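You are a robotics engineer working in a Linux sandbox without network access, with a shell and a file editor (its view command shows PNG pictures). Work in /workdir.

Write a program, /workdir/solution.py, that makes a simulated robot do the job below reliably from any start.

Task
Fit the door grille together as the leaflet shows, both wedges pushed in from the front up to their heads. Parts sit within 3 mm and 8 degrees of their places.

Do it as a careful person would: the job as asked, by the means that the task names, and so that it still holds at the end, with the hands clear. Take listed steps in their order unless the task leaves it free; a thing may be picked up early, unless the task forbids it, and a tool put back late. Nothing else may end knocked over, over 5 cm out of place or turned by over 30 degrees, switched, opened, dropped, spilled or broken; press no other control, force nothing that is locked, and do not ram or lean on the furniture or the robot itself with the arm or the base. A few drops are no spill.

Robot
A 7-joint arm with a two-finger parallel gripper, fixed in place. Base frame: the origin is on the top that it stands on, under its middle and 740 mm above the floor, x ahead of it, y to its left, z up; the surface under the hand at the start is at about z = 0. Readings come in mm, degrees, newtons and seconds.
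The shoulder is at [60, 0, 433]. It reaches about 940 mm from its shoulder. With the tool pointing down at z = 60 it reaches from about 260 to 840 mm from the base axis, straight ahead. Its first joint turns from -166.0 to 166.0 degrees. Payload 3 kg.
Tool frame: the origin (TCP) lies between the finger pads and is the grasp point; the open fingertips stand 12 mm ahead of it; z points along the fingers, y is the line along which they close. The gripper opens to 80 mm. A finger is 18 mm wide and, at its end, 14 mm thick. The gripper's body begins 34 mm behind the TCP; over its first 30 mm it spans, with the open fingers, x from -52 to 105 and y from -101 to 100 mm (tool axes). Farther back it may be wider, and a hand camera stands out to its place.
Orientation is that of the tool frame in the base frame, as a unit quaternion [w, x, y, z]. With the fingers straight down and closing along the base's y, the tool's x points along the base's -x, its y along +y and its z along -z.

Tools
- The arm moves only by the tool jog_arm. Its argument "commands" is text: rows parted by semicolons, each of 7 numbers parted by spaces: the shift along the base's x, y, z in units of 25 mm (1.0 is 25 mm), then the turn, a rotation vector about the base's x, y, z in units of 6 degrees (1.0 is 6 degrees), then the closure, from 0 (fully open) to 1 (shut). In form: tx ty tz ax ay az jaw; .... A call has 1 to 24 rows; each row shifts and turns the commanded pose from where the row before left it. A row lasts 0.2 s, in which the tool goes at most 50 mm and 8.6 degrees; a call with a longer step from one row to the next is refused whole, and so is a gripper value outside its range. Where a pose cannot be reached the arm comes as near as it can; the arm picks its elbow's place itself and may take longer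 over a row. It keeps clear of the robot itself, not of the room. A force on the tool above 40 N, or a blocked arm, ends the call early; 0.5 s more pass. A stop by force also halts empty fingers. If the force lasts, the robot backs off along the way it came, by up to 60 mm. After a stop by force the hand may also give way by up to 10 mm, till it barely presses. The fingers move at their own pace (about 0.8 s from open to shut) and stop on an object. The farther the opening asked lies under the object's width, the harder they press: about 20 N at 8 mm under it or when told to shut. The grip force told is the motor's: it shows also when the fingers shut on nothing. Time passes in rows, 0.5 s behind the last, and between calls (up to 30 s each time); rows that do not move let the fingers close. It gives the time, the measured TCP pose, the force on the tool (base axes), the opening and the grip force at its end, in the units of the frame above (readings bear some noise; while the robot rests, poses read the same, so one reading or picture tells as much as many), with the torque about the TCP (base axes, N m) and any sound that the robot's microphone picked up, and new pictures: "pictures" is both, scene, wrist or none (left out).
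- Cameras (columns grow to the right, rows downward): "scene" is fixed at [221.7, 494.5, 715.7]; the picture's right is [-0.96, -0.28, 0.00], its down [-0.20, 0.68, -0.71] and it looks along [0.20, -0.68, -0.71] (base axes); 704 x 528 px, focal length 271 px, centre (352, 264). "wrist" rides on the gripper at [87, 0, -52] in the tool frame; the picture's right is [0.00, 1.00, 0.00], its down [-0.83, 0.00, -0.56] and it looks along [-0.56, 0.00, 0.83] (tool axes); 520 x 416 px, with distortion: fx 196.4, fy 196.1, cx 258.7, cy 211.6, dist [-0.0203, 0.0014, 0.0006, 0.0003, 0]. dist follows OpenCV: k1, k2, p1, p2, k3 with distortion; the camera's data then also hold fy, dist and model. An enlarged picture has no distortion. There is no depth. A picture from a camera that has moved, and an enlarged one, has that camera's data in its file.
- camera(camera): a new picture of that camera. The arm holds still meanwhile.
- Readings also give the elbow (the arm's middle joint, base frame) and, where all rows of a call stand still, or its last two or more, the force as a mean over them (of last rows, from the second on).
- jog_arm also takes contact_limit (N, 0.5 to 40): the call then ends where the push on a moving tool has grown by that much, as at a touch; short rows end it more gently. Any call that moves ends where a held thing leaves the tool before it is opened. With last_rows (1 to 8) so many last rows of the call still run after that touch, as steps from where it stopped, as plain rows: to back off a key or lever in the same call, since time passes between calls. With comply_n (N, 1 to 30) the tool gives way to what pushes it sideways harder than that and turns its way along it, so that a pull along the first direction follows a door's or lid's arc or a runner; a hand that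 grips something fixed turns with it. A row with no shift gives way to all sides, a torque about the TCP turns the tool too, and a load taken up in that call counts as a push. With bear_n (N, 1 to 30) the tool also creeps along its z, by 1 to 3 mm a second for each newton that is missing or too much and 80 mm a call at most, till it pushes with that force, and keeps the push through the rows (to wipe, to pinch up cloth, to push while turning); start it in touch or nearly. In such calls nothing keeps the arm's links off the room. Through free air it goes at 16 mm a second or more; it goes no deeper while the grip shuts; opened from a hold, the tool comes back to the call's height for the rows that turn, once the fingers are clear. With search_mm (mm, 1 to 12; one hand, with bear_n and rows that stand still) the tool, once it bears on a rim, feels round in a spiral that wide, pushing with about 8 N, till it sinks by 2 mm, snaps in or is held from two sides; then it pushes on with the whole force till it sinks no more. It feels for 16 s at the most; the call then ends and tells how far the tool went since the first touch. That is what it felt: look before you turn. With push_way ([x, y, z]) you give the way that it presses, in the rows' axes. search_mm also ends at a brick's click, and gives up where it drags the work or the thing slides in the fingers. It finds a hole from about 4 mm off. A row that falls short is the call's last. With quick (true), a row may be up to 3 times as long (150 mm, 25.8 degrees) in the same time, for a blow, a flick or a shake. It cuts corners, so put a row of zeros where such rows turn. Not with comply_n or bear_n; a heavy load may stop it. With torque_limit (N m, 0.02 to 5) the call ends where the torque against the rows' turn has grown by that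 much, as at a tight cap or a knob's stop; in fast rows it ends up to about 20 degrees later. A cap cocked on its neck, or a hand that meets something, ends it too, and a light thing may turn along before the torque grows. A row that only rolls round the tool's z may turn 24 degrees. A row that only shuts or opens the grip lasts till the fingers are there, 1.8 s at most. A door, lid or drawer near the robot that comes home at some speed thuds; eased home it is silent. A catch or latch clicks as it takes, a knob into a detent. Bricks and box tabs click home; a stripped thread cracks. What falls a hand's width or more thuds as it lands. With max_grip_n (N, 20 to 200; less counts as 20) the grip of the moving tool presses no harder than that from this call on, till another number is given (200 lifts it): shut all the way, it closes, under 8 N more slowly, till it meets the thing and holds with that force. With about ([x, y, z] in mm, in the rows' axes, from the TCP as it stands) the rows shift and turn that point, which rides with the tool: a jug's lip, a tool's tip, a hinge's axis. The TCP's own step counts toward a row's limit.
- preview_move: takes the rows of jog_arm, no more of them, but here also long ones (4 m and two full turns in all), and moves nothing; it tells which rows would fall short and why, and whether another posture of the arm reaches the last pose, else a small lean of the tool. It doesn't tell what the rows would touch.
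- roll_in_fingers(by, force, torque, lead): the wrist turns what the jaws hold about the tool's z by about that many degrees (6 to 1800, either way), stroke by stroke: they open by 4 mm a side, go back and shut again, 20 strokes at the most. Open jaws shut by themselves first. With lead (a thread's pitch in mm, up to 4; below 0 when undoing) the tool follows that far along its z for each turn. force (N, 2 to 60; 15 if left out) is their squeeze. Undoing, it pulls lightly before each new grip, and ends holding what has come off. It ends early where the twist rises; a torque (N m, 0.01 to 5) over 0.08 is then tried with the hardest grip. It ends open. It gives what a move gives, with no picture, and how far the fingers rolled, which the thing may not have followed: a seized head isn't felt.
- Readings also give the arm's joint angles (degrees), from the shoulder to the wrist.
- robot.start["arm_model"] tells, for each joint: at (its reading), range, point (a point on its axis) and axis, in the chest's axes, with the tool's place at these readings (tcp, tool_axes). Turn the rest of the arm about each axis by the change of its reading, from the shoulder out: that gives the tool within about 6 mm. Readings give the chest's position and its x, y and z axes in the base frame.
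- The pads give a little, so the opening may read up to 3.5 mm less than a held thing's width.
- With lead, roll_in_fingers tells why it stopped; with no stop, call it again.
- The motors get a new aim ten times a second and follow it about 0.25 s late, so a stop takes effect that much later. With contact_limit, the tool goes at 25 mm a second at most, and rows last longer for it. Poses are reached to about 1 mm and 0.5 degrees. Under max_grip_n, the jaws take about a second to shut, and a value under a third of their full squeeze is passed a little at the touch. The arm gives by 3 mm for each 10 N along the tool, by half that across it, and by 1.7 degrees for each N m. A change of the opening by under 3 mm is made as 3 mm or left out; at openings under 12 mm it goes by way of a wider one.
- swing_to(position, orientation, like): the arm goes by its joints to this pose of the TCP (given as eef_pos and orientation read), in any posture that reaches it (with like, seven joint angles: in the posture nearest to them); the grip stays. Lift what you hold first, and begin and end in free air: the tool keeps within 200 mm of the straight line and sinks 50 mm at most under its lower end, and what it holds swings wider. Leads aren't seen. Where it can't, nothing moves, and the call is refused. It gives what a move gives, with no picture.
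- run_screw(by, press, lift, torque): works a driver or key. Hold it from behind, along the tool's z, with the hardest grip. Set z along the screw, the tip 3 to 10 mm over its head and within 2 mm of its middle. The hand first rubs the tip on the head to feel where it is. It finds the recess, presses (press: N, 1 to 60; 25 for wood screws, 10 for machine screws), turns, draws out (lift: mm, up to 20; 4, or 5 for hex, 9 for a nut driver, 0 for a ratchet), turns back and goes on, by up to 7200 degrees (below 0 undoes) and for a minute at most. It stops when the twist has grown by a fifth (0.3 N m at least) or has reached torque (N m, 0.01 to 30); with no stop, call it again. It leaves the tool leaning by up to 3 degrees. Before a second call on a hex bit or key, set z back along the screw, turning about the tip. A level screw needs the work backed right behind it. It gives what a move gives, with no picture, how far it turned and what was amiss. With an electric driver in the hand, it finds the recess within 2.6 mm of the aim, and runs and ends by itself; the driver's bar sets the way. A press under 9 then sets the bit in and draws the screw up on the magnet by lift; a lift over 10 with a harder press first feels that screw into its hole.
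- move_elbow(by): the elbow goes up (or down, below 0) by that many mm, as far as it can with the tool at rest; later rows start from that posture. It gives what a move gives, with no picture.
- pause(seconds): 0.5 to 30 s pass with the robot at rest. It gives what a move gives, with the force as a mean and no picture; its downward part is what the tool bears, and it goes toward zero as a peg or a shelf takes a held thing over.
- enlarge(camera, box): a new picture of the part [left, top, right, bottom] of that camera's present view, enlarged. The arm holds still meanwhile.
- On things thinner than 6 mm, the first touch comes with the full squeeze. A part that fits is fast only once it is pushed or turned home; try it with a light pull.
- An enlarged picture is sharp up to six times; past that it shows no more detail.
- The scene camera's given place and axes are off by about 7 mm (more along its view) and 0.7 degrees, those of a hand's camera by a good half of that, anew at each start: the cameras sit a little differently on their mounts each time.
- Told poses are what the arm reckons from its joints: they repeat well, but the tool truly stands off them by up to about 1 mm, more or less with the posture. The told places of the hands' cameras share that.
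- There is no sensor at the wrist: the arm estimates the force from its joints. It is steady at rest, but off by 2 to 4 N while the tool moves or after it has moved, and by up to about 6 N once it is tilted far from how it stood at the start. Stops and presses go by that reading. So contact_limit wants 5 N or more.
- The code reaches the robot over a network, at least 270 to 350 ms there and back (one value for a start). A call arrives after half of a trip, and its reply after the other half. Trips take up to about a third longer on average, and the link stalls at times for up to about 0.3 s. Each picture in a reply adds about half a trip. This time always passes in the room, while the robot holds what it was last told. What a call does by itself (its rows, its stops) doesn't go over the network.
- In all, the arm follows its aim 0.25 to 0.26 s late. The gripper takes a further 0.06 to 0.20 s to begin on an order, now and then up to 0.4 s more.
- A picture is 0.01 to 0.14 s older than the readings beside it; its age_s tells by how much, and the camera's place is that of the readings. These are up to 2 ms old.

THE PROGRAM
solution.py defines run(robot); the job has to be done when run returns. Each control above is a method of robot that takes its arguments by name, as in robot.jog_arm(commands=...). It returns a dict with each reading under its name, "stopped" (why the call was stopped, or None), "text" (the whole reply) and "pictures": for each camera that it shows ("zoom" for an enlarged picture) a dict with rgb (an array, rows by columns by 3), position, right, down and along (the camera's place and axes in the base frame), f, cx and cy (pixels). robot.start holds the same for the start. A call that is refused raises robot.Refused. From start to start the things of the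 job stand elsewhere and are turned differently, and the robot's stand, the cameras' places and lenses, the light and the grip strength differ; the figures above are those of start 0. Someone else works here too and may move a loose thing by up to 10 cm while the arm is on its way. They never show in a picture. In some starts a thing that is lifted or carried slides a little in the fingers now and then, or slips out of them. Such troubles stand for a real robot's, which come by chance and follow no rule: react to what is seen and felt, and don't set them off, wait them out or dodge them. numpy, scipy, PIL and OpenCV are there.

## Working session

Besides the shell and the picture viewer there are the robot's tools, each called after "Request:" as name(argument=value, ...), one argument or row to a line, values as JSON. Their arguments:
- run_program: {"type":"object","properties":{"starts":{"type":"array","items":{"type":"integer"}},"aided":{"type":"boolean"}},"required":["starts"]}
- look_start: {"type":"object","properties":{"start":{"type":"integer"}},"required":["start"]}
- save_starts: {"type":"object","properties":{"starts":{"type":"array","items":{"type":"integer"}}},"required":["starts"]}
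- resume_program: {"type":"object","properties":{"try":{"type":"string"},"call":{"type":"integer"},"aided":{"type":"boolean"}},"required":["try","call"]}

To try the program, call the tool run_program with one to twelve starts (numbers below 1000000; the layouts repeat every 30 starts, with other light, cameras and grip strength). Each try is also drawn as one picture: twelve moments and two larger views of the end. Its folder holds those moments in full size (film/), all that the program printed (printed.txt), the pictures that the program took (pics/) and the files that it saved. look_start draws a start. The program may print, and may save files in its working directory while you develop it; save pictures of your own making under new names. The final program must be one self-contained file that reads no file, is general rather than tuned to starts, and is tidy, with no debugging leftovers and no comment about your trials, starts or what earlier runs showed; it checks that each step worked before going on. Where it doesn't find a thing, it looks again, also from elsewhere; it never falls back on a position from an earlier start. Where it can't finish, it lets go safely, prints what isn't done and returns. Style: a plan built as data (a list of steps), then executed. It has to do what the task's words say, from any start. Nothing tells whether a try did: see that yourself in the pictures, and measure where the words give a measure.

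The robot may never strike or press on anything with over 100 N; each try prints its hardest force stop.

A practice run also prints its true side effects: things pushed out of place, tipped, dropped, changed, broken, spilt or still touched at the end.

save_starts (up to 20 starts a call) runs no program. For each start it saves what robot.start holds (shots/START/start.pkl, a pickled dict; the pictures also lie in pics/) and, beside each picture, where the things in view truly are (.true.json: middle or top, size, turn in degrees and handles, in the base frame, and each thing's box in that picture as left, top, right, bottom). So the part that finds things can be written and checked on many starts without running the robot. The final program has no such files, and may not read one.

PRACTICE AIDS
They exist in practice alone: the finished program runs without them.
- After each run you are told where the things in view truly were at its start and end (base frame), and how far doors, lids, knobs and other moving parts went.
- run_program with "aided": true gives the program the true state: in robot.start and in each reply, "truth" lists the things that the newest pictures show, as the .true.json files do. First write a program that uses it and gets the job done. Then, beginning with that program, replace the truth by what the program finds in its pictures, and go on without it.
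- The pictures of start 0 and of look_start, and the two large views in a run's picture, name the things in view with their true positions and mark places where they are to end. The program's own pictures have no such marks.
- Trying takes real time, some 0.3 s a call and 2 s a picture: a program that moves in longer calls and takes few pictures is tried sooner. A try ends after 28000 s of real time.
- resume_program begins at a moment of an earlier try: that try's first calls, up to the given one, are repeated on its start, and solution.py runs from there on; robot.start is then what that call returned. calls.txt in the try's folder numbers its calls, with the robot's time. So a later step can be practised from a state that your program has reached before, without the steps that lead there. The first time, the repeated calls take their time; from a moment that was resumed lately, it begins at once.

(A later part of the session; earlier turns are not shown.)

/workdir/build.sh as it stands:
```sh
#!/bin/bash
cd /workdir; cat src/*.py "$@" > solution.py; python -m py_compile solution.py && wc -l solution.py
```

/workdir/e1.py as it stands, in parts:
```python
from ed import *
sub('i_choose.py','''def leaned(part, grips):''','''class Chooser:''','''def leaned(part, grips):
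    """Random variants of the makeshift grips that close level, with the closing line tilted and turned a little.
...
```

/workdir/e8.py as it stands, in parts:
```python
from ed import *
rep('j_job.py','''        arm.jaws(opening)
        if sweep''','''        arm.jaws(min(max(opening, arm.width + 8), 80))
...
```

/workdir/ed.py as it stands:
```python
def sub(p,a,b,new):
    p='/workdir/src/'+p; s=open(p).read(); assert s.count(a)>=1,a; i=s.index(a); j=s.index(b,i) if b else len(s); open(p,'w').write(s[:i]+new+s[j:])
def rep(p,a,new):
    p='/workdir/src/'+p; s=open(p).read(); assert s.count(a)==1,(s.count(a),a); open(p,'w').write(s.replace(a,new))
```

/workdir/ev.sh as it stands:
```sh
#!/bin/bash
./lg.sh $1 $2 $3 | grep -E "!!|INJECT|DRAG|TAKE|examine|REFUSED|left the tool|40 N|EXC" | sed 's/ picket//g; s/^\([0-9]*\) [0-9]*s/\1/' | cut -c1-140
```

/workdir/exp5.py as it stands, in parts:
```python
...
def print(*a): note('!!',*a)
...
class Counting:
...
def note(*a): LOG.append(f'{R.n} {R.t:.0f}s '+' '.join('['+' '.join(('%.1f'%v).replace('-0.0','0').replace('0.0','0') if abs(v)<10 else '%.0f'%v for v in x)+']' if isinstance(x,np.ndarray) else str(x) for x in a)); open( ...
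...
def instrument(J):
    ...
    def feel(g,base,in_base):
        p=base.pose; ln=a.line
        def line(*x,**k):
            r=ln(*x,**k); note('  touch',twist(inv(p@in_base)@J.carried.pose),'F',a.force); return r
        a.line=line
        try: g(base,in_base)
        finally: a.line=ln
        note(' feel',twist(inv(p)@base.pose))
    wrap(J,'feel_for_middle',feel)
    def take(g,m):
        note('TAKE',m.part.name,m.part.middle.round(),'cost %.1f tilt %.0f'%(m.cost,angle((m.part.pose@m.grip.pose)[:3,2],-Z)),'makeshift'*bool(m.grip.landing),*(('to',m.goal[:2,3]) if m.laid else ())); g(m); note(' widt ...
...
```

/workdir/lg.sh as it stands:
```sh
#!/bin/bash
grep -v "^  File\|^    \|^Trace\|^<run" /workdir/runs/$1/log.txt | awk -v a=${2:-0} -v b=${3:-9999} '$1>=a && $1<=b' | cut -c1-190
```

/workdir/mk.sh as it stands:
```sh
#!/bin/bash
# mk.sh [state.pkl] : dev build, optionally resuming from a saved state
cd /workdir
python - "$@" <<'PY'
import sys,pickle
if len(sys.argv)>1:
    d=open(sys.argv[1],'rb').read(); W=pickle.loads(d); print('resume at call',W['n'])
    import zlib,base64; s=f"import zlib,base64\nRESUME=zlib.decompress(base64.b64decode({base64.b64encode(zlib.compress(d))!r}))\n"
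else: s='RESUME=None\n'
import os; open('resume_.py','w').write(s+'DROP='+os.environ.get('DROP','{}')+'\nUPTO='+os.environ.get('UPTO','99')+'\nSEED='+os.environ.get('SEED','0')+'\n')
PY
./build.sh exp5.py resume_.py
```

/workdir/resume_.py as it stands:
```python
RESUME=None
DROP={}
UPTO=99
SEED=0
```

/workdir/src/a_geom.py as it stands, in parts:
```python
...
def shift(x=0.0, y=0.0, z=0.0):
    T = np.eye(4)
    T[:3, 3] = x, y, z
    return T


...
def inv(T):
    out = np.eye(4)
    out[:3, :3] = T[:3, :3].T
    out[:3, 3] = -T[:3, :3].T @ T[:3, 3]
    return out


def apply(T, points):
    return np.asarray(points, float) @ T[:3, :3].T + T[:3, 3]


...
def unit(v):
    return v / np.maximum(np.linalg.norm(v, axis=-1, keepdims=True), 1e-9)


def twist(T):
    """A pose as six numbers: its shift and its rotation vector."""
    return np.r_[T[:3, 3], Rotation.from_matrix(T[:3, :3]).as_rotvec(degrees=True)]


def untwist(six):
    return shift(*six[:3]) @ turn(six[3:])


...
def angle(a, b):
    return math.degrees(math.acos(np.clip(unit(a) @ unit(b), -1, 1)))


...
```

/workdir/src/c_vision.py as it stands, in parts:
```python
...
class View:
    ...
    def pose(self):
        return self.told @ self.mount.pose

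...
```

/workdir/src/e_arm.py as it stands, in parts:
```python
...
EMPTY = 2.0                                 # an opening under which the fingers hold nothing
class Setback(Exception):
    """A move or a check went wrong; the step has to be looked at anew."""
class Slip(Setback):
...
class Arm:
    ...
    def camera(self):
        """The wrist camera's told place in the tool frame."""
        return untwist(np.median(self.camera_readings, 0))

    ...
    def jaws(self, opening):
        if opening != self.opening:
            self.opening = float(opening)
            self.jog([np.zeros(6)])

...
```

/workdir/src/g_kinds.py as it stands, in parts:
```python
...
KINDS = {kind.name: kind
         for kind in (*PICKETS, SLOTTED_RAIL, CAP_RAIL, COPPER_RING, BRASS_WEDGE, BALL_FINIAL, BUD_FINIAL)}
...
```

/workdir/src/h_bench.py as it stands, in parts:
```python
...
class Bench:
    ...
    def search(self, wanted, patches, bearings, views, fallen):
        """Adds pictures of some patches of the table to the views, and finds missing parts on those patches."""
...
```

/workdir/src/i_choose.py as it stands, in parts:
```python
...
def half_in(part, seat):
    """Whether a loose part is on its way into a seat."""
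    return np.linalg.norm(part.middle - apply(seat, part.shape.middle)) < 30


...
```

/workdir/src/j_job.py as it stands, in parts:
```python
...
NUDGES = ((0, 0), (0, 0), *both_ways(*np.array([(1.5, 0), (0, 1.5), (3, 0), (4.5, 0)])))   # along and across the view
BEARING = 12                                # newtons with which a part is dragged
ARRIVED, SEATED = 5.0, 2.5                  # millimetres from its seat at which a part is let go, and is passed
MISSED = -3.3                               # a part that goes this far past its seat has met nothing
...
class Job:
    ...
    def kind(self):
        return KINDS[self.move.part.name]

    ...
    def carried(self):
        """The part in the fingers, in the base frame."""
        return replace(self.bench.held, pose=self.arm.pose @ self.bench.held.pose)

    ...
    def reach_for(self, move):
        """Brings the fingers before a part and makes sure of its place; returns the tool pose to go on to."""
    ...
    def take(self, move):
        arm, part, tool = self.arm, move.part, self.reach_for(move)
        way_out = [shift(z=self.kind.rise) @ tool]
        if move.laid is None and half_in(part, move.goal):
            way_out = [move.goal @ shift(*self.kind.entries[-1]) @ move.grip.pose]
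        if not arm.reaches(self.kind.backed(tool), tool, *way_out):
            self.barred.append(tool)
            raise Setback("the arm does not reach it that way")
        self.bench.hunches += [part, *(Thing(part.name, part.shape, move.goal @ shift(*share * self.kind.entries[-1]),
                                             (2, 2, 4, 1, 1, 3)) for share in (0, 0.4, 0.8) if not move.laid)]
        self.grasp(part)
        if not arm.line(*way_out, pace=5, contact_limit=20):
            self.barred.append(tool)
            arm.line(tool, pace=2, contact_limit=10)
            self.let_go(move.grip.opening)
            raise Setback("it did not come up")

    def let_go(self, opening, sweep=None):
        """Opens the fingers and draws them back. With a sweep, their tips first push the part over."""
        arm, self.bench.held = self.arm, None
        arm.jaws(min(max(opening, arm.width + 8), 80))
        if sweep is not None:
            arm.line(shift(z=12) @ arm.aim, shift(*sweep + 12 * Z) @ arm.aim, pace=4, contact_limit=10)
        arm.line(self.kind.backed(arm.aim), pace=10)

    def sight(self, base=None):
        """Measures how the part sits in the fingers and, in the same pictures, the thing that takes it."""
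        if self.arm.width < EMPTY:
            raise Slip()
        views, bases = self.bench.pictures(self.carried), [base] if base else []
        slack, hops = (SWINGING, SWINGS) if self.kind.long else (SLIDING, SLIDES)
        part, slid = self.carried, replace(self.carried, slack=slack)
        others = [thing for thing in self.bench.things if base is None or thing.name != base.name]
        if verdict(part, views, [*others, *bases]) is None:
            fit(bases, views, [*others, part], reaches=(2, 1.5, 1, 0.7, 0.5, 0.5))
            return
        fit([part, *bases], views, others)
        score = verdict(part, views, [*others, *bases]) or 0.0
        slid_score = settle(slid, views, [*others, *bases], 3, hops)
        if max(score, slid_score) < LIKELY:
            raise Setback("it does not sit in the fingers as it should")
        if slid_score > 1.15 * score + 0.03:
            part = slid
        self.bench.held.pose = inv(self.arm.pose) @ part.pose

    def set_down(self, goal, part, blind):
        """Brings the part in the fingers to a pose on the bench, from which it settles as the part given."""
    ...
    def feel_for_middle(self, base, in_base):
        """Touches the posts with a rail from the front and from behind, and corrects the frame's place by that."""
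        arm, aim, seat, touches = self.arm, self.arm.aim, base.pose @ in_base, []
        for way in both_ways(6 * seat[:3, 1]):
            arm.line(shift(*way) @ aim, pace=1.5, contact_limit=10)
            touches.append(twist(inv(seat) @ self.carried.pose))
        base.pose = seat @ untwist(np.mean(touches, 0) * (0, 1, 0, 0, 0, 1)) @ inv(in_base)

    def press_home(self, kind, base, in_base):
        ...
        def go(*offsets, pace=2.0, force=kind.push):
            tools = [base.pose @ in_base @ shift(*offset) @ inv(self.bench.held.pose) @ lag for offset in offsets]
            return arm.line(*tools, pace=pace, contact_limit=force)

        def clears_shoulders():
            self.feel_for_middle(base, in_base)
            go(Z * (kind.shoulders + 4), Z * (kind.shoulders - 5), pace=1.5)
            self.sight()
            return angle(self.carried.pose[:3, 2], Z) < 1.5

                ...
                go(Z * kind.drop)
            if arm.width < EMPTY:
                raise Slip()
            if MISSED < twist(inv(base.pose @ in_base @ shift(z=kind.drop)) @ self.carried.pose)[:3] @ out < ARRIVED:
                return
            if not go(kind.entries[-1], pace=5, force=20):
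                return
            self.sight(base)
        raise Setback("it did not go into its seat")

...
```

View /workdir/pics/t.png

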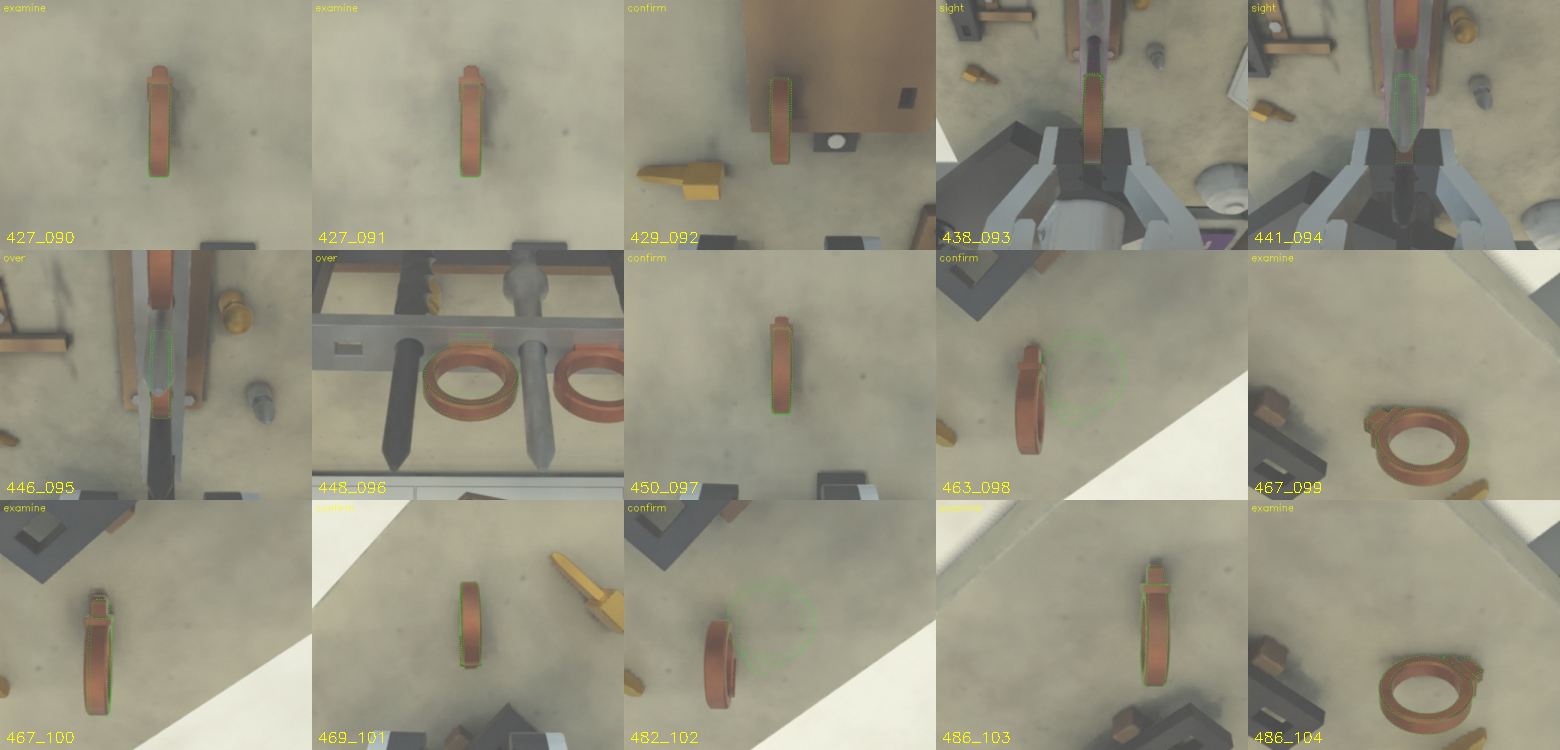

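```bash
cd /workdir && export OMP_NUM_THREADS=1 OPENBLAS_NUM_THREADS=1 && python - <<'EOF'
from ed import *
rep('i_choose.py','''    return np.linalg.norm(part.middle - apply(seat, part.shape.middle)) < 30
''','''    out, off = KINDS[part.name].entries[-1], apply(inv(seat), part.middle) - part.shape.middle
    return np.linalg.norm(off - min(off @ unit(out), np.linalg.norm(out) - 25).clip(0) * unit(out)) < 30
''')
rep('j_job.py','''        arm, part, tool = self.arm, move.part, self.reach_for(move)
        way_out = [shift(z=self.kind.rise) @ tool]
        if move.laid is None and half_in(part, move.goal):
            way_out = [move.goal @ shift(*self.kind.entries[-1]) @ move.grip.pose]
''','''        """Grips a part and lifts it clear. One that is half way in its seat is set straight there and drawn out."""
        arm, part, tool = self.arm, move.part, self.reach_for(move)
        way_out, pace = [shift(z=self.kind.rise) @ tool], 5
        if move.laid is None and half_in(part, move.goal):
            out, pace = self.kind.entries[-1], 2
            farthest = ((apply(inv(move.goal), part.corners) - part.shape.corners) @ unit(out)).max() * unit(out)
            way_out = [move.goal @ shift(*offset) @ move.grip.pose for offset in (farthest, out)]
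''')
rep('j_job.py','''arm.line(*way_out, pace=5, contact_limit=20)''','''arm.line(*way_out, pace=pace, contact_limit=20)''')
rep('j_job.py','''        arm, self.bench.held = self.arm, None
        arm.jaws(min(max(opening, arm.width + 8), 80))
        if sweep is not None:
            arm.line(shift(z=12) @ arm.aim, shift(*sweep + 12 * Z) @ arm.aim, pace=4, contact_limit=10)
''','''        arm, held, self.bench.held = self.arm, self.bench.held, None
        arm.jaws(min(max(opening, arm.width + 8), 80))
        if sweep is not None:
            rise = min(0.8 * apply(arm.pose, held.corners)[:, 2].max() - apply(arm.pose, 12 * Z)[2], 12) * Z
            arm.line(shift(*rise) @ arm.aim, shift(*sweep + rise) @ arm.aim, pace=4, contact_limit=10)
''')
EOF
ls runs/041_start49/state* | tr '\n' ' '; UPTO=4 ./mk.sh runs/041_start49/state178.pkl
```

```text
runs/041_start49/state042.pkl runs/041_start49/state062.pkl runs/041_start49/state089.pkl runs/041_start49/state113.pkl runs/041_start49/state138.pkl runs/041_start49/state178.pkl runs/041_start49/state197.pkl runs/041_start49/state217.pkl runs/041_start49/state237.pkl runs/041_start49/state256.pkl runs/041_start49/state283.pkl runs/041_start49/state301.pkl runs/041_start49/state321.pkl runs/041_start49/state325.pkl runs/041_start49/state337.pkl runs/041_start49/state_end.pkl resume at call 178
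2567 solution.py
```

Request:
resume_program(
  try="041_start49",
  call=178,
  aided=true,
)

```text
start 49: the program ran to its end; ended at 590 s after 66 calls; force stops 0; side effects: none; picture: runs/042_start49/film.png
truly, at the start (base frame, mm): twisted picket middle [442.0, -710.0, 95.0], turned 135.0 degrees; ball finial middle [219.0, -568.0, 21.0], turned 33.0 degrees; beaded picket middle [364.0, -633.0, 95.0], turned 135.0 degrees; bud finial middle [185.0, -329.0, 22.0], turned -97.0 degrees; twisted picket middle [403.0, -672.0, 95.0], turned 135.0 degrees; ball finial middle [-45.0, -200.0, 21.0], turned 55.0 degrees; copper ring middle [538.0, -580.0, 29.0], turned 135.0 degrees; copper ring middle [495.0, -622.0, 29.0], turned 135.0 degrees; copper ring middle [481.0, -523.0, 29.0], turned 135.0 degrees; copper ring middle [439.0, -566.0, 29.0], turned 135.0 degrees; slotted rail middle [292.0, -372.0, 16.0], turned 135.0 degrees; cap rail middle [337.0, -327.0, 16.0], turned 135.0 degrees; brass wedge middle [219.0, -221.0, 10.0], turned 131.0 degrees; brass wedge middle [175.0, -80.0, 10.0], turned 112.0 degrees; leaflet middle [-32.0, -602.0, 133.0], turned 134.0 degrees
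truly, at the end (base frame, mm): twisted picket middle [188.0, -407.0, 99.0], turned 135.0 degrees; ball finial middle [219.0, -568.0, 21.0], turned 33.0 degrees; beaded picket middle [223.0, -442.0, 99.0], turned 135.0 degrees; bud finial middle [185.0, -329.0, 22.0], turned -97.0 degrees; twisted picket middle [258.0, -477.0, 99.0], turned 135.0 degrees; ball finial middle [-45.0, -200.0, 21.0], turned 55.0 degrees; copper ring middle [538.0, -580.0, 29.0], turned 135.0 degrees; copper ring middle [495.0, -622.0, 29.0], turned 135.0 degrees; copper ring middle [481.0, -523.0, 29.0], turned 135.0 degrees; copper ring middle [439.0, -566.0, 29.0], turned 135.0 degrees; slotted rail middle [223.0, -442.0, 118.0], turned 135.0 degrees; cap rail middle [337.0, -327.0, 16.0], turned 135.0 degrees; brass wedge middle [219.0, -221.0, 10.0], turned 131.0 degrees; brass wedge middle [175.0, -80.0, 10.0], turned 112.0 degrees
244 590s EXC SystemError('enough')
0 setbacks 4 fitted; t 589.6 cpu 135 MB 283
```

```bash
cd /workdir && ./lg.sh 042_start49 | cut -c1-200; ./lg.sh 041_start44 262 297 | cut -c1-200;  ./lg.sh 038_start37 | grep -A22 'TAKE slotted' | tail -24| cut -c1-200
```

```text
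178 0s STEP slotted rail cpu 1
186 394s  examine slotted rail PHANTOM [-8.1 -151 32] TRUE [-114 -102 124] tilt 4/89
194 448s  examine slotted rail 0.34 [53 197 18] TRUE [175 102 138] tilt 4/108
212 526s  examine slotted rail 0.82 [-0.1 0.7 155] TRUE [-0.8 0.3 0.8] tilt 4/4
212 526s TAKE slotted rail [223 -442 155] cost 5.1 tilt 14 
215 536s  confirm slotted rail True 0.78 [0.2 0.4 -0.1 0.1 0.3 0] TRUE [-0.5 0.5 0.9] tilt 4/4
221 552s  width 23.8
226 556s  sight 0.70 free 0.70 [-0.2 -0.1 1.0] hand [-0.3 0 0 0.9] base [0 0 0] TRUE [0.3 -0.3 0.7] tilt 1/1
230 562s  sight 0.71 free 0.71 [0.1 -0.1 0] hand [-0.2 0 0 1.0] base [0 0 0] TRUE [-0.2 0.5 0.3] tilt 0/0
233 571s   touch [0.6 3.6 51 0.1 -0.1 0.1] F [3.2 3.9 -2.3]
234 574s   touch [0.2 -3.5 52 0.4 0 0.1] F [-4.4 -4.5 -3.5]
234 574s  feel [0 0.1 0 0 0 0.1]
237 577s  sight 0.73 free 0.73 [-0.1 -0.2 -0.2] hand [-0.3 0 0 1.0] TRUE [0.4 -0.2 -0.1] tilt 1/0
238 581s  pressed [0.7 0 35 0.3 0 0.1] F [0.2 -0.2 -3.6]
242 584s  look_over slotted rail [-0.8 -0.8 9.8] 0.00 TRUE [0.6 0.2 0.6] tilt 0/0
244 590s  look_over slotted rail [-0.6 0.1 -0.4] 0.72 TRUE [0.6 0.2 0.6] tilt 0/0
244 590s EXC SystemError('enough')
262 655s  look_over beaded picket [-0.2 0.1 2.2] 0.50 TRUE [-0.2 -0.3 0] tilt 0/0
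262 655s STEP slotted rail cpu 207
262 655s TAKE slotted rail [232 474 4.0] cost 3.0 tilt 0 
268 664s  confirm slotted rail True 0.80 [0 0 0 0 0.1 0] TRUE [-0.3 0.1 0] tilt 0/0
273 673s  width 23.8
279 681s  sight 0.74 free 0.75 [0.2 -0.7 -0.2] hand [-0.3 0.1 0 0.2] base [0 0 0] TRUE [0 -0.9 -0.6] tilt 0/0
283 686s  sight 0.76 free 0.79 [0.5 -0.8 -0.5] hand [-0.4 0.1 0 0.3] base [0 0 0] TRUE [0 -0.7 -0.9] tilt 1/0
286 696s   stop: row 5: the force on the tool changed by as much a [0.4 -0.3 -2.5]
286 696s   touch [-0.3 4.2 51 -0.4 0.4 0] F [0.4 -0.3 -2.5]
287 698s   touch [-0.2 -3.2 51 0 0 0] F [6.5 -5.0 -2.7]
287 698s  feel [0 0.5 0 0 0 0]
290 701s  sight 0.75 free 0.75 [0.5 -1.0 -3.2] hand [0 0.1 -1.1 -2.9] TRUE [0.4 -0.5 0.7] tilt 3/3
291 704s   stop: row 4: the force on the tool changed by as much a [4.7 1.1 -4.4]
291 704s  pressed [0.8 0.9 45 0.2 -2.4 0.2] F [4.7 1.1 -4.4]
295 708s  look_over slotted rail None 0.00 TRUE [-0.6 0.1 0.6] tilt 0/0
297 717s  look_over slotted rail [0 -0.1 -0.1] 0.82 TRUE [-0.6 0.1 0.6] tilt 0/0
297 717s STEP first ring cpu 213
297 717s TAKE copper ring [495 509 29] cost 10.5 tilt 6 
--
188 420s TAKE slotted rail [293 101 4.0] cost 5.5 tilt 10 
194 436s  confirm slotted rail True 0.78 [-0.1 0.3 0 0 0 0] TRUE [-0.4 -0.5 0.1] tilt 0/0
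199 446s  width 23.9
206 461s  sight 0.71 free 0.71 [-1.1 -4.0 -3.9] hand [-1.1 -0.1 -4.0 -3.9] base [0 0 0] TRUE [-0.4 0.1 0] tilt 5/4
210 466s  sight 0.72 free 0.76 [-0.6 -0.4 -0.7] hand [-1.2 -0.2 -4.0 -4.0] base [0 0 0] TRUE [-0.6 -0.4 -0.5] tilt 1/0
213 475s   touch [0.1 4.5 51 -0.3 -0.1 0.2] F [-1.3 7.8 -2.9]
214 478s   stop: row 8: the force on the tool changed by as much a [-1.2 -0.7 -2.7]
214 478s   touch [-0.1 -2.8 51 0 -0.2 0.2] F [-1.2 -0.7 -2.7]
214 478s  feel [0 0.8 0 0 0 0.2]
217 481s  sight 0.82 free 0.82 [-0.7 -0.7 -2.0] hand [-1.9 -0.2 -4.8 -6.0] TRUE [-0.8 -0.6 0.6] tilt 2/2
218 485s   stop: row 9: the held thing left the tool; the commande [-0.1 -0.1 -0.4]
218 485s  pressed [-0.7 0.6 85 0.4 0.3 0.2] F [-0.1 -0.1 -0.4]
222 489s  look_over slotted rail [-0.2 -0.5 22] 0.00 TRUE [-0.5 -0.2 0.5] tilt 0/0
224 493s  look_over slotted rail [-0.2 0.1 0.7] 0.69 TRUE [-0.5 -0.2 0.5] tilt 0/0
224 493s STEP first ring cpu 112
224 493s TAKE copper ring [711 110 29] cost 10.6 tilt 6 
227 499s  confirm copper ring True 0.69 [-0.4 0.6 0 0.9 0.1 0.1] TRUE [-0.9 -0.1 -0.2] tilt 0/0
232 509s  width 7.8
237 516s  sight 0.64 free 0.64 [-0.9 0 0.2] hand [-0.5 -0.3 0 0.2] base [-0.5 1.2 -0.2] TRUE [-1.3 0.2 -0.7] tilt 1/0
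240 522s  sight 0.00 free 0.64 - hand [-0.5 -0.3 0 0.2] base [-0.2 0.6 -0.3] TRUE [-0.5 -0.2 0] tilt 1/0
242 526s   stop: row 10: the force on the tool changed by as much  [0.3 -0.2 0.9]
242 526s  pressed [0.2 0.3 0.5 -0.3 -0.4 -0.5] F [0.3 -0.2 0.9]
245 530s  look_over first ring None 0.00 TRUE [-0.6 0.1 0.1] tilt 0/0
```

```bash
cd /workdir && export OMP_NUM_THREADS=1 OPENBLAS_NUM_THREADS=1 && python - <<'EOF'
from ed import *
sub('j_job.py','''        def clears_shoulders():''','''        raise Setback("it did not go into its seat")''','''        def line_up():
            nonlocal lag
            for offset in kind.entries:
                if not go(offset, pace=5):
                    raise Setback("it met something on its way in")
                self.sight(base)
                lag = arm.lag
                go(offset)

        def clears_shoulders():
            self.feel_for_middle(base, in_base)
            go(*(Z * kind.shoulders + WEAVE), pace=1.3)
            self.sight()
            return angle(self.carried.pose[:3, 2], Z) < 1.5

        line_up()
        for along, across in NUDGES:
            sideways = unit(np.cross(out, self.bench.held.pose[:3, :3].T @ arm.camera[:3, 2]))
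            aside = along * np.cross(sideways, out) + across * sideways
            if not kind.shoulders:
                go(kind.entries[-1] + aside, aside - 4 * out)
            elif go(kind.entries[-1] + aside, Z * (kind.shoulders + 4) + aside) and clears_shoulders():
                go(Z * kind.drop)
            if arm.width < EMPTY:
                raise Slip()
            short = twist(inv(base.pose @ in_base @ shift(z=kind.drop)) @ self.carried.pose)[:3] @ out
            if MISSED < short < (SEATED if kind.drop else ARRIVED):
                return
            if kind.shoulders:
                self.sight()
                go(Z * max(kind.shoulders, kind.drop + short), pace=1.5, force=20)
            if not go(kind.entries[-1], pace=5, force=20):
                return
            if not self.sight(base):
                line_up()
''')
rep('j_job.py','''        """Measures how the part sits in the fingers and, in the same pictures, the thing that takes it."""''','''        """Measures how the part sits in the fingers and, in the same pictures, the thing that takes it.

        Tells whether the part shows in them."""''')
rep('j_job.py','''0.7, 0.5, 0.5))
            return
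''','''0.7, 0.5, 0.5))
            return False
''')
rep('j_job.py','''        self.bench.held.pose = inv(self.arm.pose) @ part.pose
''','''        self.bench.held.pose = inv(self.arm.pose) @ part.pose
        return True
''')
rep('j_job.py','''BEARING = 12 ''','''WEAVE = np.array([(0, 0, 4), *((0, 1.3 * (-1) ** z, z) for z in range(1, -4, -1)), (0, 0, -5)])    # past the shoulders
BEARING = 12 ''')
rep('../exp5.py','''        note(' feel',twist(inv(p)@base.pose))
''','''        note(' feel',twist(inv(p)@base.pose))
        if DROP.get('off'): base.pose=base.pose@untwist(np.array([0,DROP['off'][0],0,0,0,DROP['off'][1]])); DROP['off']=0
''')
EOF
sed -n '/def press_home/,/def insert/p' src/j_job.py | tail -8; UPTO=4 DROP="{'off':(0.9,0.35)}" ./mk.sh runs/041_start49/state138.pkl
```

```text
                go(Z * max(kind.shoulders, kind.drop + short), pace=1.5, force=20)
            if not go(kind.entries[-1], pace=5, force=20):
                return
            if not self.sight(base):
                line_up()
        raise Setback("it did not go into its seat")

    def insert(self, step):
resume at call 138
2581 solution.py
```

Request:
resume_program(
  try="041_start49",
  call=138,
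  aided=true,
)

```text
start 49: the program ran to its end; ended at 498 s after 139 calls; force stops 0; side effects: none; picture: runs/043_start49/film.png
truly, at the start (base frame, mm): twisted picket middle [442.0, -710.0, 95.0], turned 135.0 degrees; ball finial middle [219.0, -568.0, 21.0], turned 33.0 degrees; beaded picket middle [364.0, -633.0, 95.0], turned 135.0 degrees; bud finial middle [185.0, -329.0, 22.0], turned -97.0 degrees; twisted picket middle [403.0, -672.0, 95.0], turned 135.0 degrees; ball finial middle [-45.0, -200.0, 21.0], turned 55.0 degrees; copper ring middle [538.0, -580.0, 29.0], turned 135.0 degrees; copper ring middle [495.0, -622.0, 29.0], turned 135.0 degrees; copper ring middle [481.0, -523.0, 29.0], turned 135.0 degrees; copper ring middle [439.0, -566.0, 29.0], turned 135.0 degrees; slotted rail middle [292.0, -372.0, 16.0], turned 135.0 degrees; cap rail middle [337.0, -327.0, 16.0], turned 135.0 degrees; brass wedge middle [219.0, -221.0, 10.0], turned 131.0 degrees; brass wedge middle [175.0, -80.0, 10.0], turned 112.0 degrees; leaflet middle [-32.0, -602.0, 133.0], turned 134.0 degrees
truly, at the end (base frame, mm): twisted picket middle [188.0, -406.0, 99.0], turned 135.0 degrees; ball finial middle [219.0, -568.0, 21.0], turned 33.0 degrees; beaded picket middle [223.0, -442.0, 99.0], turned 135.0 degrees; bud finial middle [185.0, -329.0, 22.0], turned -97.0 degrees; twisted picket middle [258.0, -477.0, 99.0], turned 135.0 degrees; ball finial middle [-45.0, -200.0, 21.0], turned 55.0 degrees; copper ring middle [538.0, -580.0, 29.0], turned 135.0 degrees; copper ring middle [495.0, -622.0, 29.0], turned 135.0 degrees; copper ring middle [481.0, -523.0, 29.0], turned 135.0 degrees; copper ring middle [439.0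, -566.0, 29.0], turned 135.0 degrees; slotted rail middle [224.0, -442.0, 118.0], turned 135.0 degrees; cap rail middle [337.0, -327.0, 16.0], turned 135.0 degrees; brass wedge middle [219.0, -221.0, 10.0], turned 131.0 degrees; leaflet middle [-32.0, -602.0, 133.0], turned 134.0 degrees
277 497s EXC SystemError('enough')
1 setbacks 4 fitted; t 496.7 cpu 44 MB 175
```

```bash
cd /workdir && ./lg.sh 043_start49 | cut -c1-200
```

```text
138 0s STEP slotted rail cpu 1
138 0s TAKE slotted rail [404 -302 4.0] cost 3.0 tilt 0 
143 287s  confirm slotted rail True 0.79 [0.1 0.5 0 0 -0.4 0] TRUE [-0.4 0.8 0.1] tilt 0/0
148 297s  width 23.8
154 303s  sight 0.67 free 0.77 [-0.3 -1.1 -0.1] hand [-1.5 0.1 0 0.5] base [0 0 0] TRUE [0.8 -1.1 -0.7] tilt 0/0
158 308s  sight 0.64 free 0.76 [1.1 -1.0 -0.6] hand [-1.7 0.1 0 0.4] base [0 0 0] TRUE [0.6 -0.3 -0.8] tilt 1/0
160 315s   stop: row 12: the force on the tool changed by as much  [0.5 1.4 -2.9]
162 315s  sight 0.65 free 0.76 [1.3 -1.1 -0.4] hand [-1.7 0.1 -0.1 0.7] TRUE [0.4 -0.4 -1.0] tilt 0/0
166 319s  sight 0.65 free 0.76 [1.3 -1.0 -0.6] hand [-1.7 0 -0.1 0.7] base [0 0 0] TRUE [0.5 -0.7 -0.9] tilt 0/0
167 324s   stop: row 9: the force on the tool changed by as much a [-1.2 1.7 -2.6]
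169 324s  sight 0.67 free 0.75 [1.2 -0.9 -0.5] hand [-1.7 0.1 -0.1 0.7] TRUE [1.3 -1.0 -0.6] tilt 0/0
173 329s  sight 0.66 free 0.75 [1.1 -0.9 -0.5] hand [-1.7 0.1 -0.1 0.7] base [0 0 0] TRUE [0.4 -0.8 -1.0] tilt 1/0
174 334s   stop: row 7: the force on the tool changed by as much a [1.1 0.2 -2.5]
176 334s  sight 0.68 free 0.76 [1.3 -1.0 -0.2] hand [-1.7 0.1 -0.1 0.9] TRUE [0.6 -0.9 -0.4] tilt 0/0
180 338s  sight 0.66 free 0.76 [1.3 -1.0 -0.5] hand [-1.7 0.1 -0.1 0.9] base [0 0 0] TRUE [1.3 -0.5 -1.1] tilt 1/0
182 347s   touch [1.4 4.3 51 -0.4 -0.2 -0.1] F [3.5 5.0 -1.1]
183 349s   touch [0.9 -2.7 52 0.1 -0.1 -0.1] F [-5.4 -4.0 -2.9]
183 349s  feel [0 0.8 0 0 0 -0.1]
184 353s   stop: row 17: the force on the tool changed by as much  [-3.4 3.2 -3.2]
186 353s  sight 0.67 free 0.77 [1.2 -1.0 -0.4] hand [-1.4 0.1 -0.1 1.1] TRUE [0.9 -1.1 -1.2] tilt 0/0
187 358s   stop: row 7: the force on the tool changed by as much a [-1.0 5.4 -2.2]
189 358s  sight 0.69 free 0.75 [1.2 -1.3 1.9] hand [-0.4 0.2 -0.2 1.6] TRUE [-0.1 -0.4 -0.4] tilt 3/1
193 365s  sight 0.65 free 0.75 [0.1 -1.1 0.1] hand [-1.8 0.1 -0.2 2.0] base [0 1.7 0.2] TRUE [0.5 -1.4 -0.8] tilt 0/0
194 370s   stop: row 9: the force on the tool changed by as much a [-1.5 2.6 -0.4]
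196 370s  sight 0.64 free 0.76 [1.4 -1.1 0.1] hand [-2.0 0.1 -0.2 2.5] TRUE [0.9 -0.8 -1.2] tilt 1/0
200 374s  sight 0.66 free 0.76 [1.8 -1.1 -0.3] hand [-1.8 0 -0.2 2.6] base [0 1.7 0.2] TRUE [0.7 -1.0 -1.0] tilt 1/0
201 379s   stop: row 9: the force on the tool changed by as much a [-1.0 1.2 -1.9]
203 379s  sight 0.66 free 0.75 [1.4 -1.2 -0.3] hand [-1.9 0.1 -0.2 2.9] TRUE [1.0 -1.1 -0.8] tilt 0/0
207 384s  sight 0.65 free 0.76 [1.7 -1.1 -0.5] hand [-2.0 0 -0.2 2.8] base [0 1.7 0.2] TRUE [1.5 -1.5 -1.1] tilt 1/0
208 388s   stop: row 7: the force on the tool changed by as much a [-0.6 -0.3 -1.2]
210 388s  sight 0.76 free 0.76 [1.6 -1.1 0.1] hand [-0.4 -0.1 -1.4 2.8] TRUE [-0.2 0.2 0.1] tilt 0/0
214 394s  sight 0.76 free 0.76 [0.1 0 0] hand [-0.4 -0.1 -1.4 2.8] base [0 1.7 0.2] TRUE [0.1 0.6 -0.2] tilt 0/0
215 399s   stop: row 12: the force on the tool changed by as much  [3.4 -2.1 -3.8]
217 399s  sight 0.76 free 0.76 [0.1 -0.1 -0.1] hand [-0.3 -0.1 -1.4 2.8] TRUE [-0.3 -0.4 0.5] tilt 0/0
221 404s  sight 0.76 free 0.76 [0 0 0.5] hand [-0.4 -0.1 -1.4 3.2] base [0 1.7 0.2] TRUE [0.2 0.2 0.3] tilt 1/0
222 410s   stop: row 16: the force on the tool changed by as much  [-3.6 3.2 -2.2]
224 410s  sight 0.75 free 0.76 [0.1 -0.1 -0.6] hand [-0.3 -0.1 -1.4 2.7] TRUE [0.2 0 -0.4] tilt 0/0
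228 415s  sight 0.76 free 0.76 [-0.1 -0.1 0] hand [-0.3 -0.1 -1.4 2.7] base [0 1.7 0.2] TRUE [-0.3 -0.2 0.5] tilt 0/0
229 421s   stop: row 15: the force on the tool changed by as much  [0.6 0.1 -3.9]
231 421s  sight 0.77 free 0.77 [0.1 -0.1 0.2] hand [-0.2 -0.1 -1.4 2.9] TRUE [0 0.2 0] tilt 0/0
235 426s  sight 0.76 free 0.76 [-0.1 0 0] hand [-0.3 -0.1 -1.4 3.0] base [0 1.7 0.2] TRUE [0.3 0.2 0.4] tilt 0/0
235 426s  pressed [0.5 -0.3 85 -0.1 0 -0.1] F [0.5 0.4 -4.1]
235 426s !! slotted rail: it did not go into its seat
235 426s STEP slotted rail cpu 35
241 437s  sight 0.74 free 0.74 [0.1 -0.2 -0.1] hand [-0.3 0 -1.5 2.9] TRUE [0.1 0.3 0] tilt 0/0
246 446s  confirm slotted rail True 0.81 [-0.6 0.2 0 0 0 0.1] TRUE [0.4 0.3 0.1] tilt 0/0
247 450s TAKE slotted rail [404 -303 4.0] cost 3.0 tilt 0 
250 451s  confirm slotted rail True 0.81 [0 0.2 0 0 -0.1 0] TRUE [0.5 0.4 0.1] tilt 0/0
255 461s  width 23.8
261 467s  sight 0.71 free 0.77 [-0.2 -0.6 -0.3] hand [-0.8 0 0 0.1] base [0 0 0] TRUE [0.1 0.2 0.1] tilt 0/0
265 472s  sight 0.73 free 0.77 [0.4 -0.6 -0.5] hand [-0.8 0 0 0] base [0 0 0] TRUE [0.9 0.2 -0.6] tilt 1/0
268 481s   touch [0 4.4 51 -0.1 -0.3 -0.1] F [3.1 5.7 -2.8]
269 484s   touch [0.3 -2.7 52 0.1 -0.2 -0.1] F [-5.4 -4.0 -4.5]
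269 484s  feel [0 0.8 0 0 0 -0.1]
272 489s  sight 0.69 free 0.76 [0.5 -1.0 -0.3] hand [-0.7 0 -0.1 0.4] TRUE [0.5 -0.3 -0.2] tilt 0/0
273 493s  pressed [0.4 0.5 35 0.4 -0.1 0] F [1.0 0.3 -2.6]
277 497s  look_over slotted rail [-1.1 -0.6 0.1] 0.53 TRUE [1.6 0.2 0.6] tilt 0/0
277 497s EXC SystemError('enough')
```

```bash
cd /workdir && cat > d89.py <<'EOF'
import re,glob,numpy as np,collections
D=collections.defaultdict(list)
for f in sorted(glob.glob('runs/03[2-9]_*/log.txt')+glob.glob('runs/04[01]*/log.txt')):
    kind=None
    for l in open(f):
        m=re.search(r'TAKE (\w+)',l)
        if m: kind=m[1]; first=True
        m=re.search(r' sight ([\d.]+) free ([\d.]+) \[(.*?)\] hand \[(.*?)\].*TRUE \[(.*?)\]',l)
        if m and first:
            first=False; sc,fs=float(m[1]),float(m[2]); fr,h,t=(np.array(m[k].split(),float) for k in (3,4,5))
            if abs(h[2])<0.15 and sc>0 and abs(fr[1])<3: D[kind].append((sc,fs,fr[0]-h[0],fr[1],t[2],np.hypot(*t[:2])))
for k,v in D.items():
    v=np.array(v); print(k,len(v),'gain %.3f'%np.mean(v[:,1]/v[:,0]),'freez %.2f+-%.2f'%(v[:,3].mean(),v[:,3].std()),'truez %.2f+-%.2f'%(v[:,4].mean(),v[:,4].std()),'resid %.2f+-%.2f'%((v[:,4]-v[:,3]).mean(),(v[:,4]-v[:,3]).std()),'corr %.2f'%np.corrcoef(v[:,3],v[:,4])[0,1],'dx %.2f+-%.2f'%(v[:,2].mean(),v[:,2].std()),'xy %.2f'%v[:,5].mean())
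EOF
python d89.py
```

```text
slotted 52 gain 1.024 freez -0.35+-0.43 truez -0.15+-0.58 resid 0.20+-0.49 corr 0.57 dx 0.25+-0.41 xy 0.94
twisted 72 gain 1.014 freez 0.49+-1.09 truez -0.16+-0.75 resid -0.65+-1.07 corr 0.37 dx -0.72+-1.01 xy 1.12
beaded 29 gain 1.009 freez 0.25+-0.85 truez -0.31+-0.54 resid -0.56+-0.65 corr 0.64 dx -0.41+-0.86 xy 0.94
copper 73 gain 1.013 freez 0.25+-0.48 truez -0.29+-0.45 resid -0.54+-0.41 corr 0.60 dx -0.32+-0.33 xy 0.92
cap 22 gain 1.021 freez -0.50+-0.63 truez -0.19+-0.41 resid 0.32+-0.63 corr 0.32 dx 0.52+-0.88 xy 1.09
brass 30 gain 1.068 freez -0.98+-0.69 truez 0.04+-0.54 resid 1.02+-0.71 corr 0.35 dx 0.76+-0.61 xy 0.94
ball 36 gain 1.039 freez 0.27+-0.68 truez 0.23+-0.92 resid -0.04+-0.68 corr 0.68 dx 0.01+-0.72 xy 1.09
bud 18 gain 1.042 freez 0.04+-0.69 truez -0.19+-0.51 resid -0.23+-0.97 corr -0.27 dx 0.43+-0.66 xy 0.83
```

```bash
cd /workdir && export OMP_NUM_THREADS=1 OPENBLAS_NUM_THREADS=1 && python - <<'EOF'
from ed import *
rep('j_job.py','''if slid_score > 1.15 * score + 0.03:''','''if slid_score > (1.03 if self.kind.long else 1.15) * score + 0.03:''')
rep('j_job.py','''        def clears_shoulders():
            self.feel_for_middle(base, in_base)
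            go(*(Z * kind.shoulders + WEAVE), pace=1.3)
''','''        def clears_shoulders(offset):
            self.feel_for_middle(base, in_base)
            go(*(offset + Z * kind.shoulders + WEAVE), pace=1.3, force=16)
''')
rep('j_job.py','''and clears_shoulders():
                go(Z * kind.drop)
''','''and clears_shoulders(aside * X):
                go(Z * kind.drop + aside * X)
''')
EOF
UPTO=4 DROP="{'off':(0.9,0.35)}" ./mk.sh runs/041_start49/state138.pkl
```

```text
resume at call 138
2581 solution.py
```

Request:
resume_program(
  try="041_start49",
  call=138,
  aided=true,
)

```text
start 49: the program ran to its end; ended at 361 s after 45 calls; force stops 0; side effects: none; picture: runs/044_start49/film.png
truly, at the start (base frame, mm): twisted picket middle [442.0, -710.0, 95.0], turned 135.0 degrees; ball finial middle [219.0, -568.0, 21.0], turned 33.0 degrees; beaded picket middle [364.0, -633.0, 95.0], turned 135.0 degrees; bud finial middle [185.0, -329.0, 22.0], turned -97.0 degrees; twisted picket middle [403.0, -672.0, 95.0], turned 135.0 degrees; ball finial middle [-45.0, -200.0, 21.0], turned 55.0 degrees; copper ring middle [538.0, -580.0, 29.0], turned 135.0 degrees; copper ring middle [495.0, -622.0, 29.0], turned 135.0 degrees; copper ring middle [481.0, -523.0, 29.0], turned 135.0 degrees; copper ring middle [439.0, -566.0, 29.0], turned 135.0 degrees; slotted rail middle [292.0, -372.0, 16.0], turned 135.0 degrees; cap rail middle [337.0, -327.0, 16.0], turned 135.0 degrees; brass wedge middle [219.0, -221.0, 10.0], turned 131.0 degrees; brass wedge middle [175.0, -80.0, 10.0], turned 112.0 degrees; leaflet middle [-32.0, -602.0, 133.0], turned 134.0 degrees
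truly, at the end (base frame, mm): twisted picket middle [188.0, -406.0, 99.0], turned 136.0 degrees; ball finial middle [219.0, -568.0, 21.0], turned 33.0 degrees; beaded picket middle [223.0, -442.0, 99.0], turned 135.0 degrees; bud finial middle [185.0, -329.0, 22.0], turned -97.0 degrees; twisted picket middle [258.0, -477.0, 99.0], turned 135.0 degrees; ball finial middle [-45.0, -200.0, 21.0], turned 55.0 degrees; copper ring middle [538.0, -580.0, 29.0], turned 135.0 degrees; copper ring middle [495.0, -622.0, 29.0], turned 135.0 degrees; copper ring middle [481.0, -523.0, 29.0], turned 135.0 degrees; copper ring middle [439.0, -566.0, 29.0], turned 135.0 degrees; slotted rail middle [223.0, -441.0, 118.0], turned 135.0 degrees; cap rail middle [337.0, -327.0, 16.0], turned 135.0 degrees; leaflet middle [-32.0, -602.0, 133.0], turned 134.0 degrees
183 360s EXC SystemError('enough')
0 setbacks 4 fitted; t 360.1 cpu 13 MB 172
```

```bash
cd /workdir && ./lg.sh 044_start49 | cut -c1-200
```

```text
138 0s STEP slotted rail cpu 1
138 0s TAKE slotted rail [404 -302 4.0] cost 3.0 tilt 0 
143 287s  confirm slotted rail True 0.79 [0 0.4 0 0 -0.4 0] TRUE [-0.6 0.7 0.1] tilt 0/0
148 297s  width 23.8
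154 304s  sight 0.77 free 0.77 [0.2 -0.6 0] hand [0.2 -0.1 -0.6 0] base [0 0 0] TRUE [0.2 0.3 -0.1] tilt 0/0
158 308s  sight 0.77 free 0.77 [0 0 0] hand [0.2 -0.1 -0.6 0] base [0 0 0] TRUE [0.1 -0.1 -0.1] tilt 0/0
161 318s   touch [-0.2 4.6 51 -0.1 0 0] F [3.9 5.2 -2.6]
162 321s   touch [-0.1 -2.8 52 0.2 0.2 -0.1] F [-5.0 -4.7 -4.3]
162 321s  feel [0 0.9 0 0 0 -0.1]
165 326s  sight 0.71 free 0.76 [0.2 -0.3 2.2] hand [0.2 0 -0.6 1.2] TRUE [0.1 0.4 0.2] tilt 2/1
166 330s   stop: row 4: the force on the tool changed by as much a [-0.5 0 -2.5]
168 330s  sight 0.72 free 0.72 [0.5 -0.6 3.7] hand [0.7 -0.1 -1.3 5.0] TRUE [0.4 0.3 1.1] tilt 4/3
172 337s  sight 0.73 free 0.77 [0.2 0.5 1.6] hand [1.1 -0.1 -1.3 6.3] base [0 1.8 0.3] TRUE [-0.2 0.8 0.8] tilt 2/1
174 346s   stop: row 5: the force on the tool changed by as much a [0.7 0.1 -3.4]
174 346s   touch [-0.2 2.6 51 -0.1 0.1 -0.2] F [0.7 0.1 -3.4]
175 348s   touch [0.2 -4.5 52 0.2 0.1 -0.3] F [-1.9 -1.8 -3.5]
175 348s  feel [0 -1.0 0 0 0 -0.2]
178 353s  sight 0.76 free 0.76 [-0.1 0.1 0.2] hand [1.1 -0.1 -1.3 6.4] TRUE [0.2 0 0.9] tilt 0/0
179 357s  pressed [0.5 0.5 35 0 0.3 0] F [2.6 2.1 -2.1]
183 360s  look_over slotted rail [0.1 -0.3 0.2] 0.77 TRUE [0.6 1.2 0.6] tilt 0/0
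183 360s EXC SystemError('enough')
```

```bash
cd /workdir && ./mk.sh runs/041_start44/state448.pkl; ./ev.sh 041_start30 | cut -c1-150 | grep -v 'TAKE.*cost [0-9]\.. tilt [0-9]* $'; ./ev.sh 041_start47 | grep '!!';  ./ev.sh 041_start48 | grep '!!'; ./ev.sh 041_start73 | grep '!!'
```

```text
resume at call 448
2581 solution.py
43  examine ball finial 0.81 [200 -21 21] TRUE [0 0.1 -0.2] tilt 0/0
50 TAKE slotted rail [450 152 16] cost 6.9 tilt 0  to [510 264]
231   stop: ing left the tool; the commanded pose is now the  [2.3 0.7 3.2]
231 !! third ring: it has left the fingers
240  examine copper ring 0.63 [-307 -63 37] TRUE [-0.7 0.5 -0.1] tilt 0/0
264 !! third ring: the third ring is not in its seat
273 !! third ring: the fingers did not close on it
319 !! third ring: it did not go into its seat
325   stop: row 6: the held thing left the tool; the commande [1.5 0.2 0.7]
338  examine copper ring 0.67 [-108 134 4.9] TRUE [-0.8 0.1 0.1] tilt 92/91
371 TAKE ball finial [475 -42 21] cost 5.4 tilt 32  to [650 244]
381  examine ball finial PHANTOM [-5.8 86 21] TRUE [53 -31 -0.1] tilt 0/0
381 !! fourth ring: it is no longer where it was
390  examine ball finial 0.76 [-59 117 21] TRUE [-0.3 0 -0.2] tilt 0/0
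390 TAKE ball finial [528 -73 21] cost 3.6 tilt 22  to [650 244]
408 DRAG copper ring [-108 134 4.9] to [-194 84 4.8] tool [-108 130 19] [0 -0.4 -0.9] cost 41
423  examine copper ring 0.65 [-194 86 4.8] TRUE [-0.2 0.8 0.2] tilt 92/92
423 TAKE copper ring [663 -43 5.0] cost 21.7 tilt 22 makeshift to [526 280]
440 TAKE copper ring [509 263 5.0] cost 14.1 tilt 0 makeshift to [526 280]
500 !! fourth ring: it did not go into its seat
510 TAKE cap rail [471 206 16] cost 9.3 tilt 0  to [330 -96]
530 TAKE copper ring [510 263 5.0] cost 14.1 tilt 0 makeshift to [526 280]
618 TAKE brass wedge [189 153 9.0] cost 14.7 tilt 40 makeshift to [430 264]
731 !! The grille is together.
216 !! second ring: it has left the fingers
354 !! right wedge: it has left the fingers
474 !! The grille is together.
466 !! The grille is together.
62 !! left twisted: there is no free way
259 !! fourth ring: it is no longer where it was
427 !! The grille is together.
```

Request:
resume_program(
  try="041_start44",
  call=448,
  aided=true,
)

```text
start 44: the program ran to its end; ended at 1573 s after 267 calls; force stops 0; side effects: none; picture: runs/045_start44/film.png
truly, at the start (base frame, mm): twisted picket middle [640.0, 513.0, 95.0], turned -135.0 degrees; ball finial middle [372.0, 219.0, 21.0], turned -3.0 degrees; beaded picket middle [562.0, 435.0, 95.0], turned -135.0 degrees; bud finial middle [334.0, 135.0, 22.0], turned -62.0 degrees; twisted picket middle [601.0, 474.0, 95.0], turned -135.0 degrees; ball finial middle [210.0, 102.0, 21.0], turned 85.0 degrees; copper ring middle [509.0, 608.0, 29.0], turned -135.0 degrees; copper ring middle [552.0, 566.0, 29.0], turned -135.0 degrees; copper ring middle [453.0, 551.0, 29.0], turned -135.0 degrees; copper ring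 middle [495.0, 509.0, 29.0], turned -135.0 degrees; slotted rail middle [294.0, 341.0, 16.0], turned -131.0 degrees; cap rail middle [257.0, 408.0, 16.0], turned -135.0 degrees; brass wedge middle [119.0, 278.0, 10.0], turned -171.0 degrees; brass wedge middle [167.0, 146.0, 10.0], turned -98.0 degrees
truly, at the end (base frame, mm): twisted picket middle [406.0, 329.0, 99.0], turned -134.0 degrees; ball finial middle [335.0, 258.0, 190.0], turned 89.0 degrees; beaded picket middle [371.0, 293.0, 99.0], turned -134.0 degrees; bud finial middle [372.0, 293.0, 191.0], turned 136.0 degrees; twisted picket middle [336.0, 258.0, 99.0], turned -135.0 degrees; ball finial middle [407.0, 329.0, 190.0], turned 109.0 degrees; copper ring middle [318.0, 240.0, 137.0], turned -135.0 degrees; copper ring middle [389.0, 311.0, 137.0], turned -135.0 degrees; copper ring middle [353.0, 275.0, 137.0], turned -136.0 degrees; copper ring middle [425.0, 346.0, 137.0], turned -135.0 degrees; slotted rail middle [371.0, 293.0, 118.0], turned -135.0 degrees; cap rail middle [371.0, 293.0, 165.0], turned -135.0 degrees; brass wedge middle [444.0, 365.0, 179.0], turned -135.0 degrees; brass wedge middle [300.0, 221.0, 179.0], turned -135.0 degrees; leaflet middle [580.0, 67.0, 133.0], turned -134.0 degrees
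5 setbacks 14 fitted; t 1572.8 cpu 81 MB 212
```

```bash
cd /workdir && ./ev.sh 045_start44 | cut -c1-200
```

```text
448 TAKE copper ring [574 672 13] cost 10.8 tilt 27 makeshift to [313 555]
467  examine copper ring 0.61 [-114 -228 5.1] TRUE [-0.1 -0.2 -0.1] tilt 92/91
467 !! fourth ring: it did not stay where it was set down
467 TAKE copper ring [291 535 5.0] cost 5.7 tilt 1 
500 TAKE cap rail [257 408 16] cost 0.0 tilt 0 
526 TAKE brass wedge [119 277 9.0] cost 2.1 tilt 30 
549 TAKE brass wedge [371 553 9.0] cost 2.2 tilt 15 
571 TAKE ball finial [513 273 21] cost 1.4 tilt 22 
582  examine ball finial PHANTOM [-86 114 21] TRUE [92 28 -0.2] tilt 0/0
582 !! left ball finial: it is no longer where it was
591  examine ball finial 0.70 [-171 160 21] TRUE [-0.3 -0.4 -0.2] tilt 0/0
591 TAKE ball finial [605 301 21] cost 0.6 tilt 12 
611 TAKE ball finial [372 219 21] cost 8.0 tilt 28 makeshift to [451 213]
628 TAKE ball finial [449 214 21] cost 1.8 tilt 22 
651 TAKE bud finial [334 135 22] cost 0.6 tilt 0 
658 !! bud finial: the fingers met something
658 TAKE bud finial [334 135 22] cost 0.6 tilt 0 
672   stop: ing left the tool; the commanded pose is now the  [-0.2 -1.7 0.7]
672 !! bud finial: it has left the fingers
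685  examine bud finial 0.57 [-4.3 86 9.4] TRUE [-0.3 -0.1 0.6] tilt 90/88
685 TAKE bud finial [435 235 9.0] cost 11.3 tilt 44 
696 REFUSED swing_to it found no way there; nothing moved
715 !! The grille is together.
```

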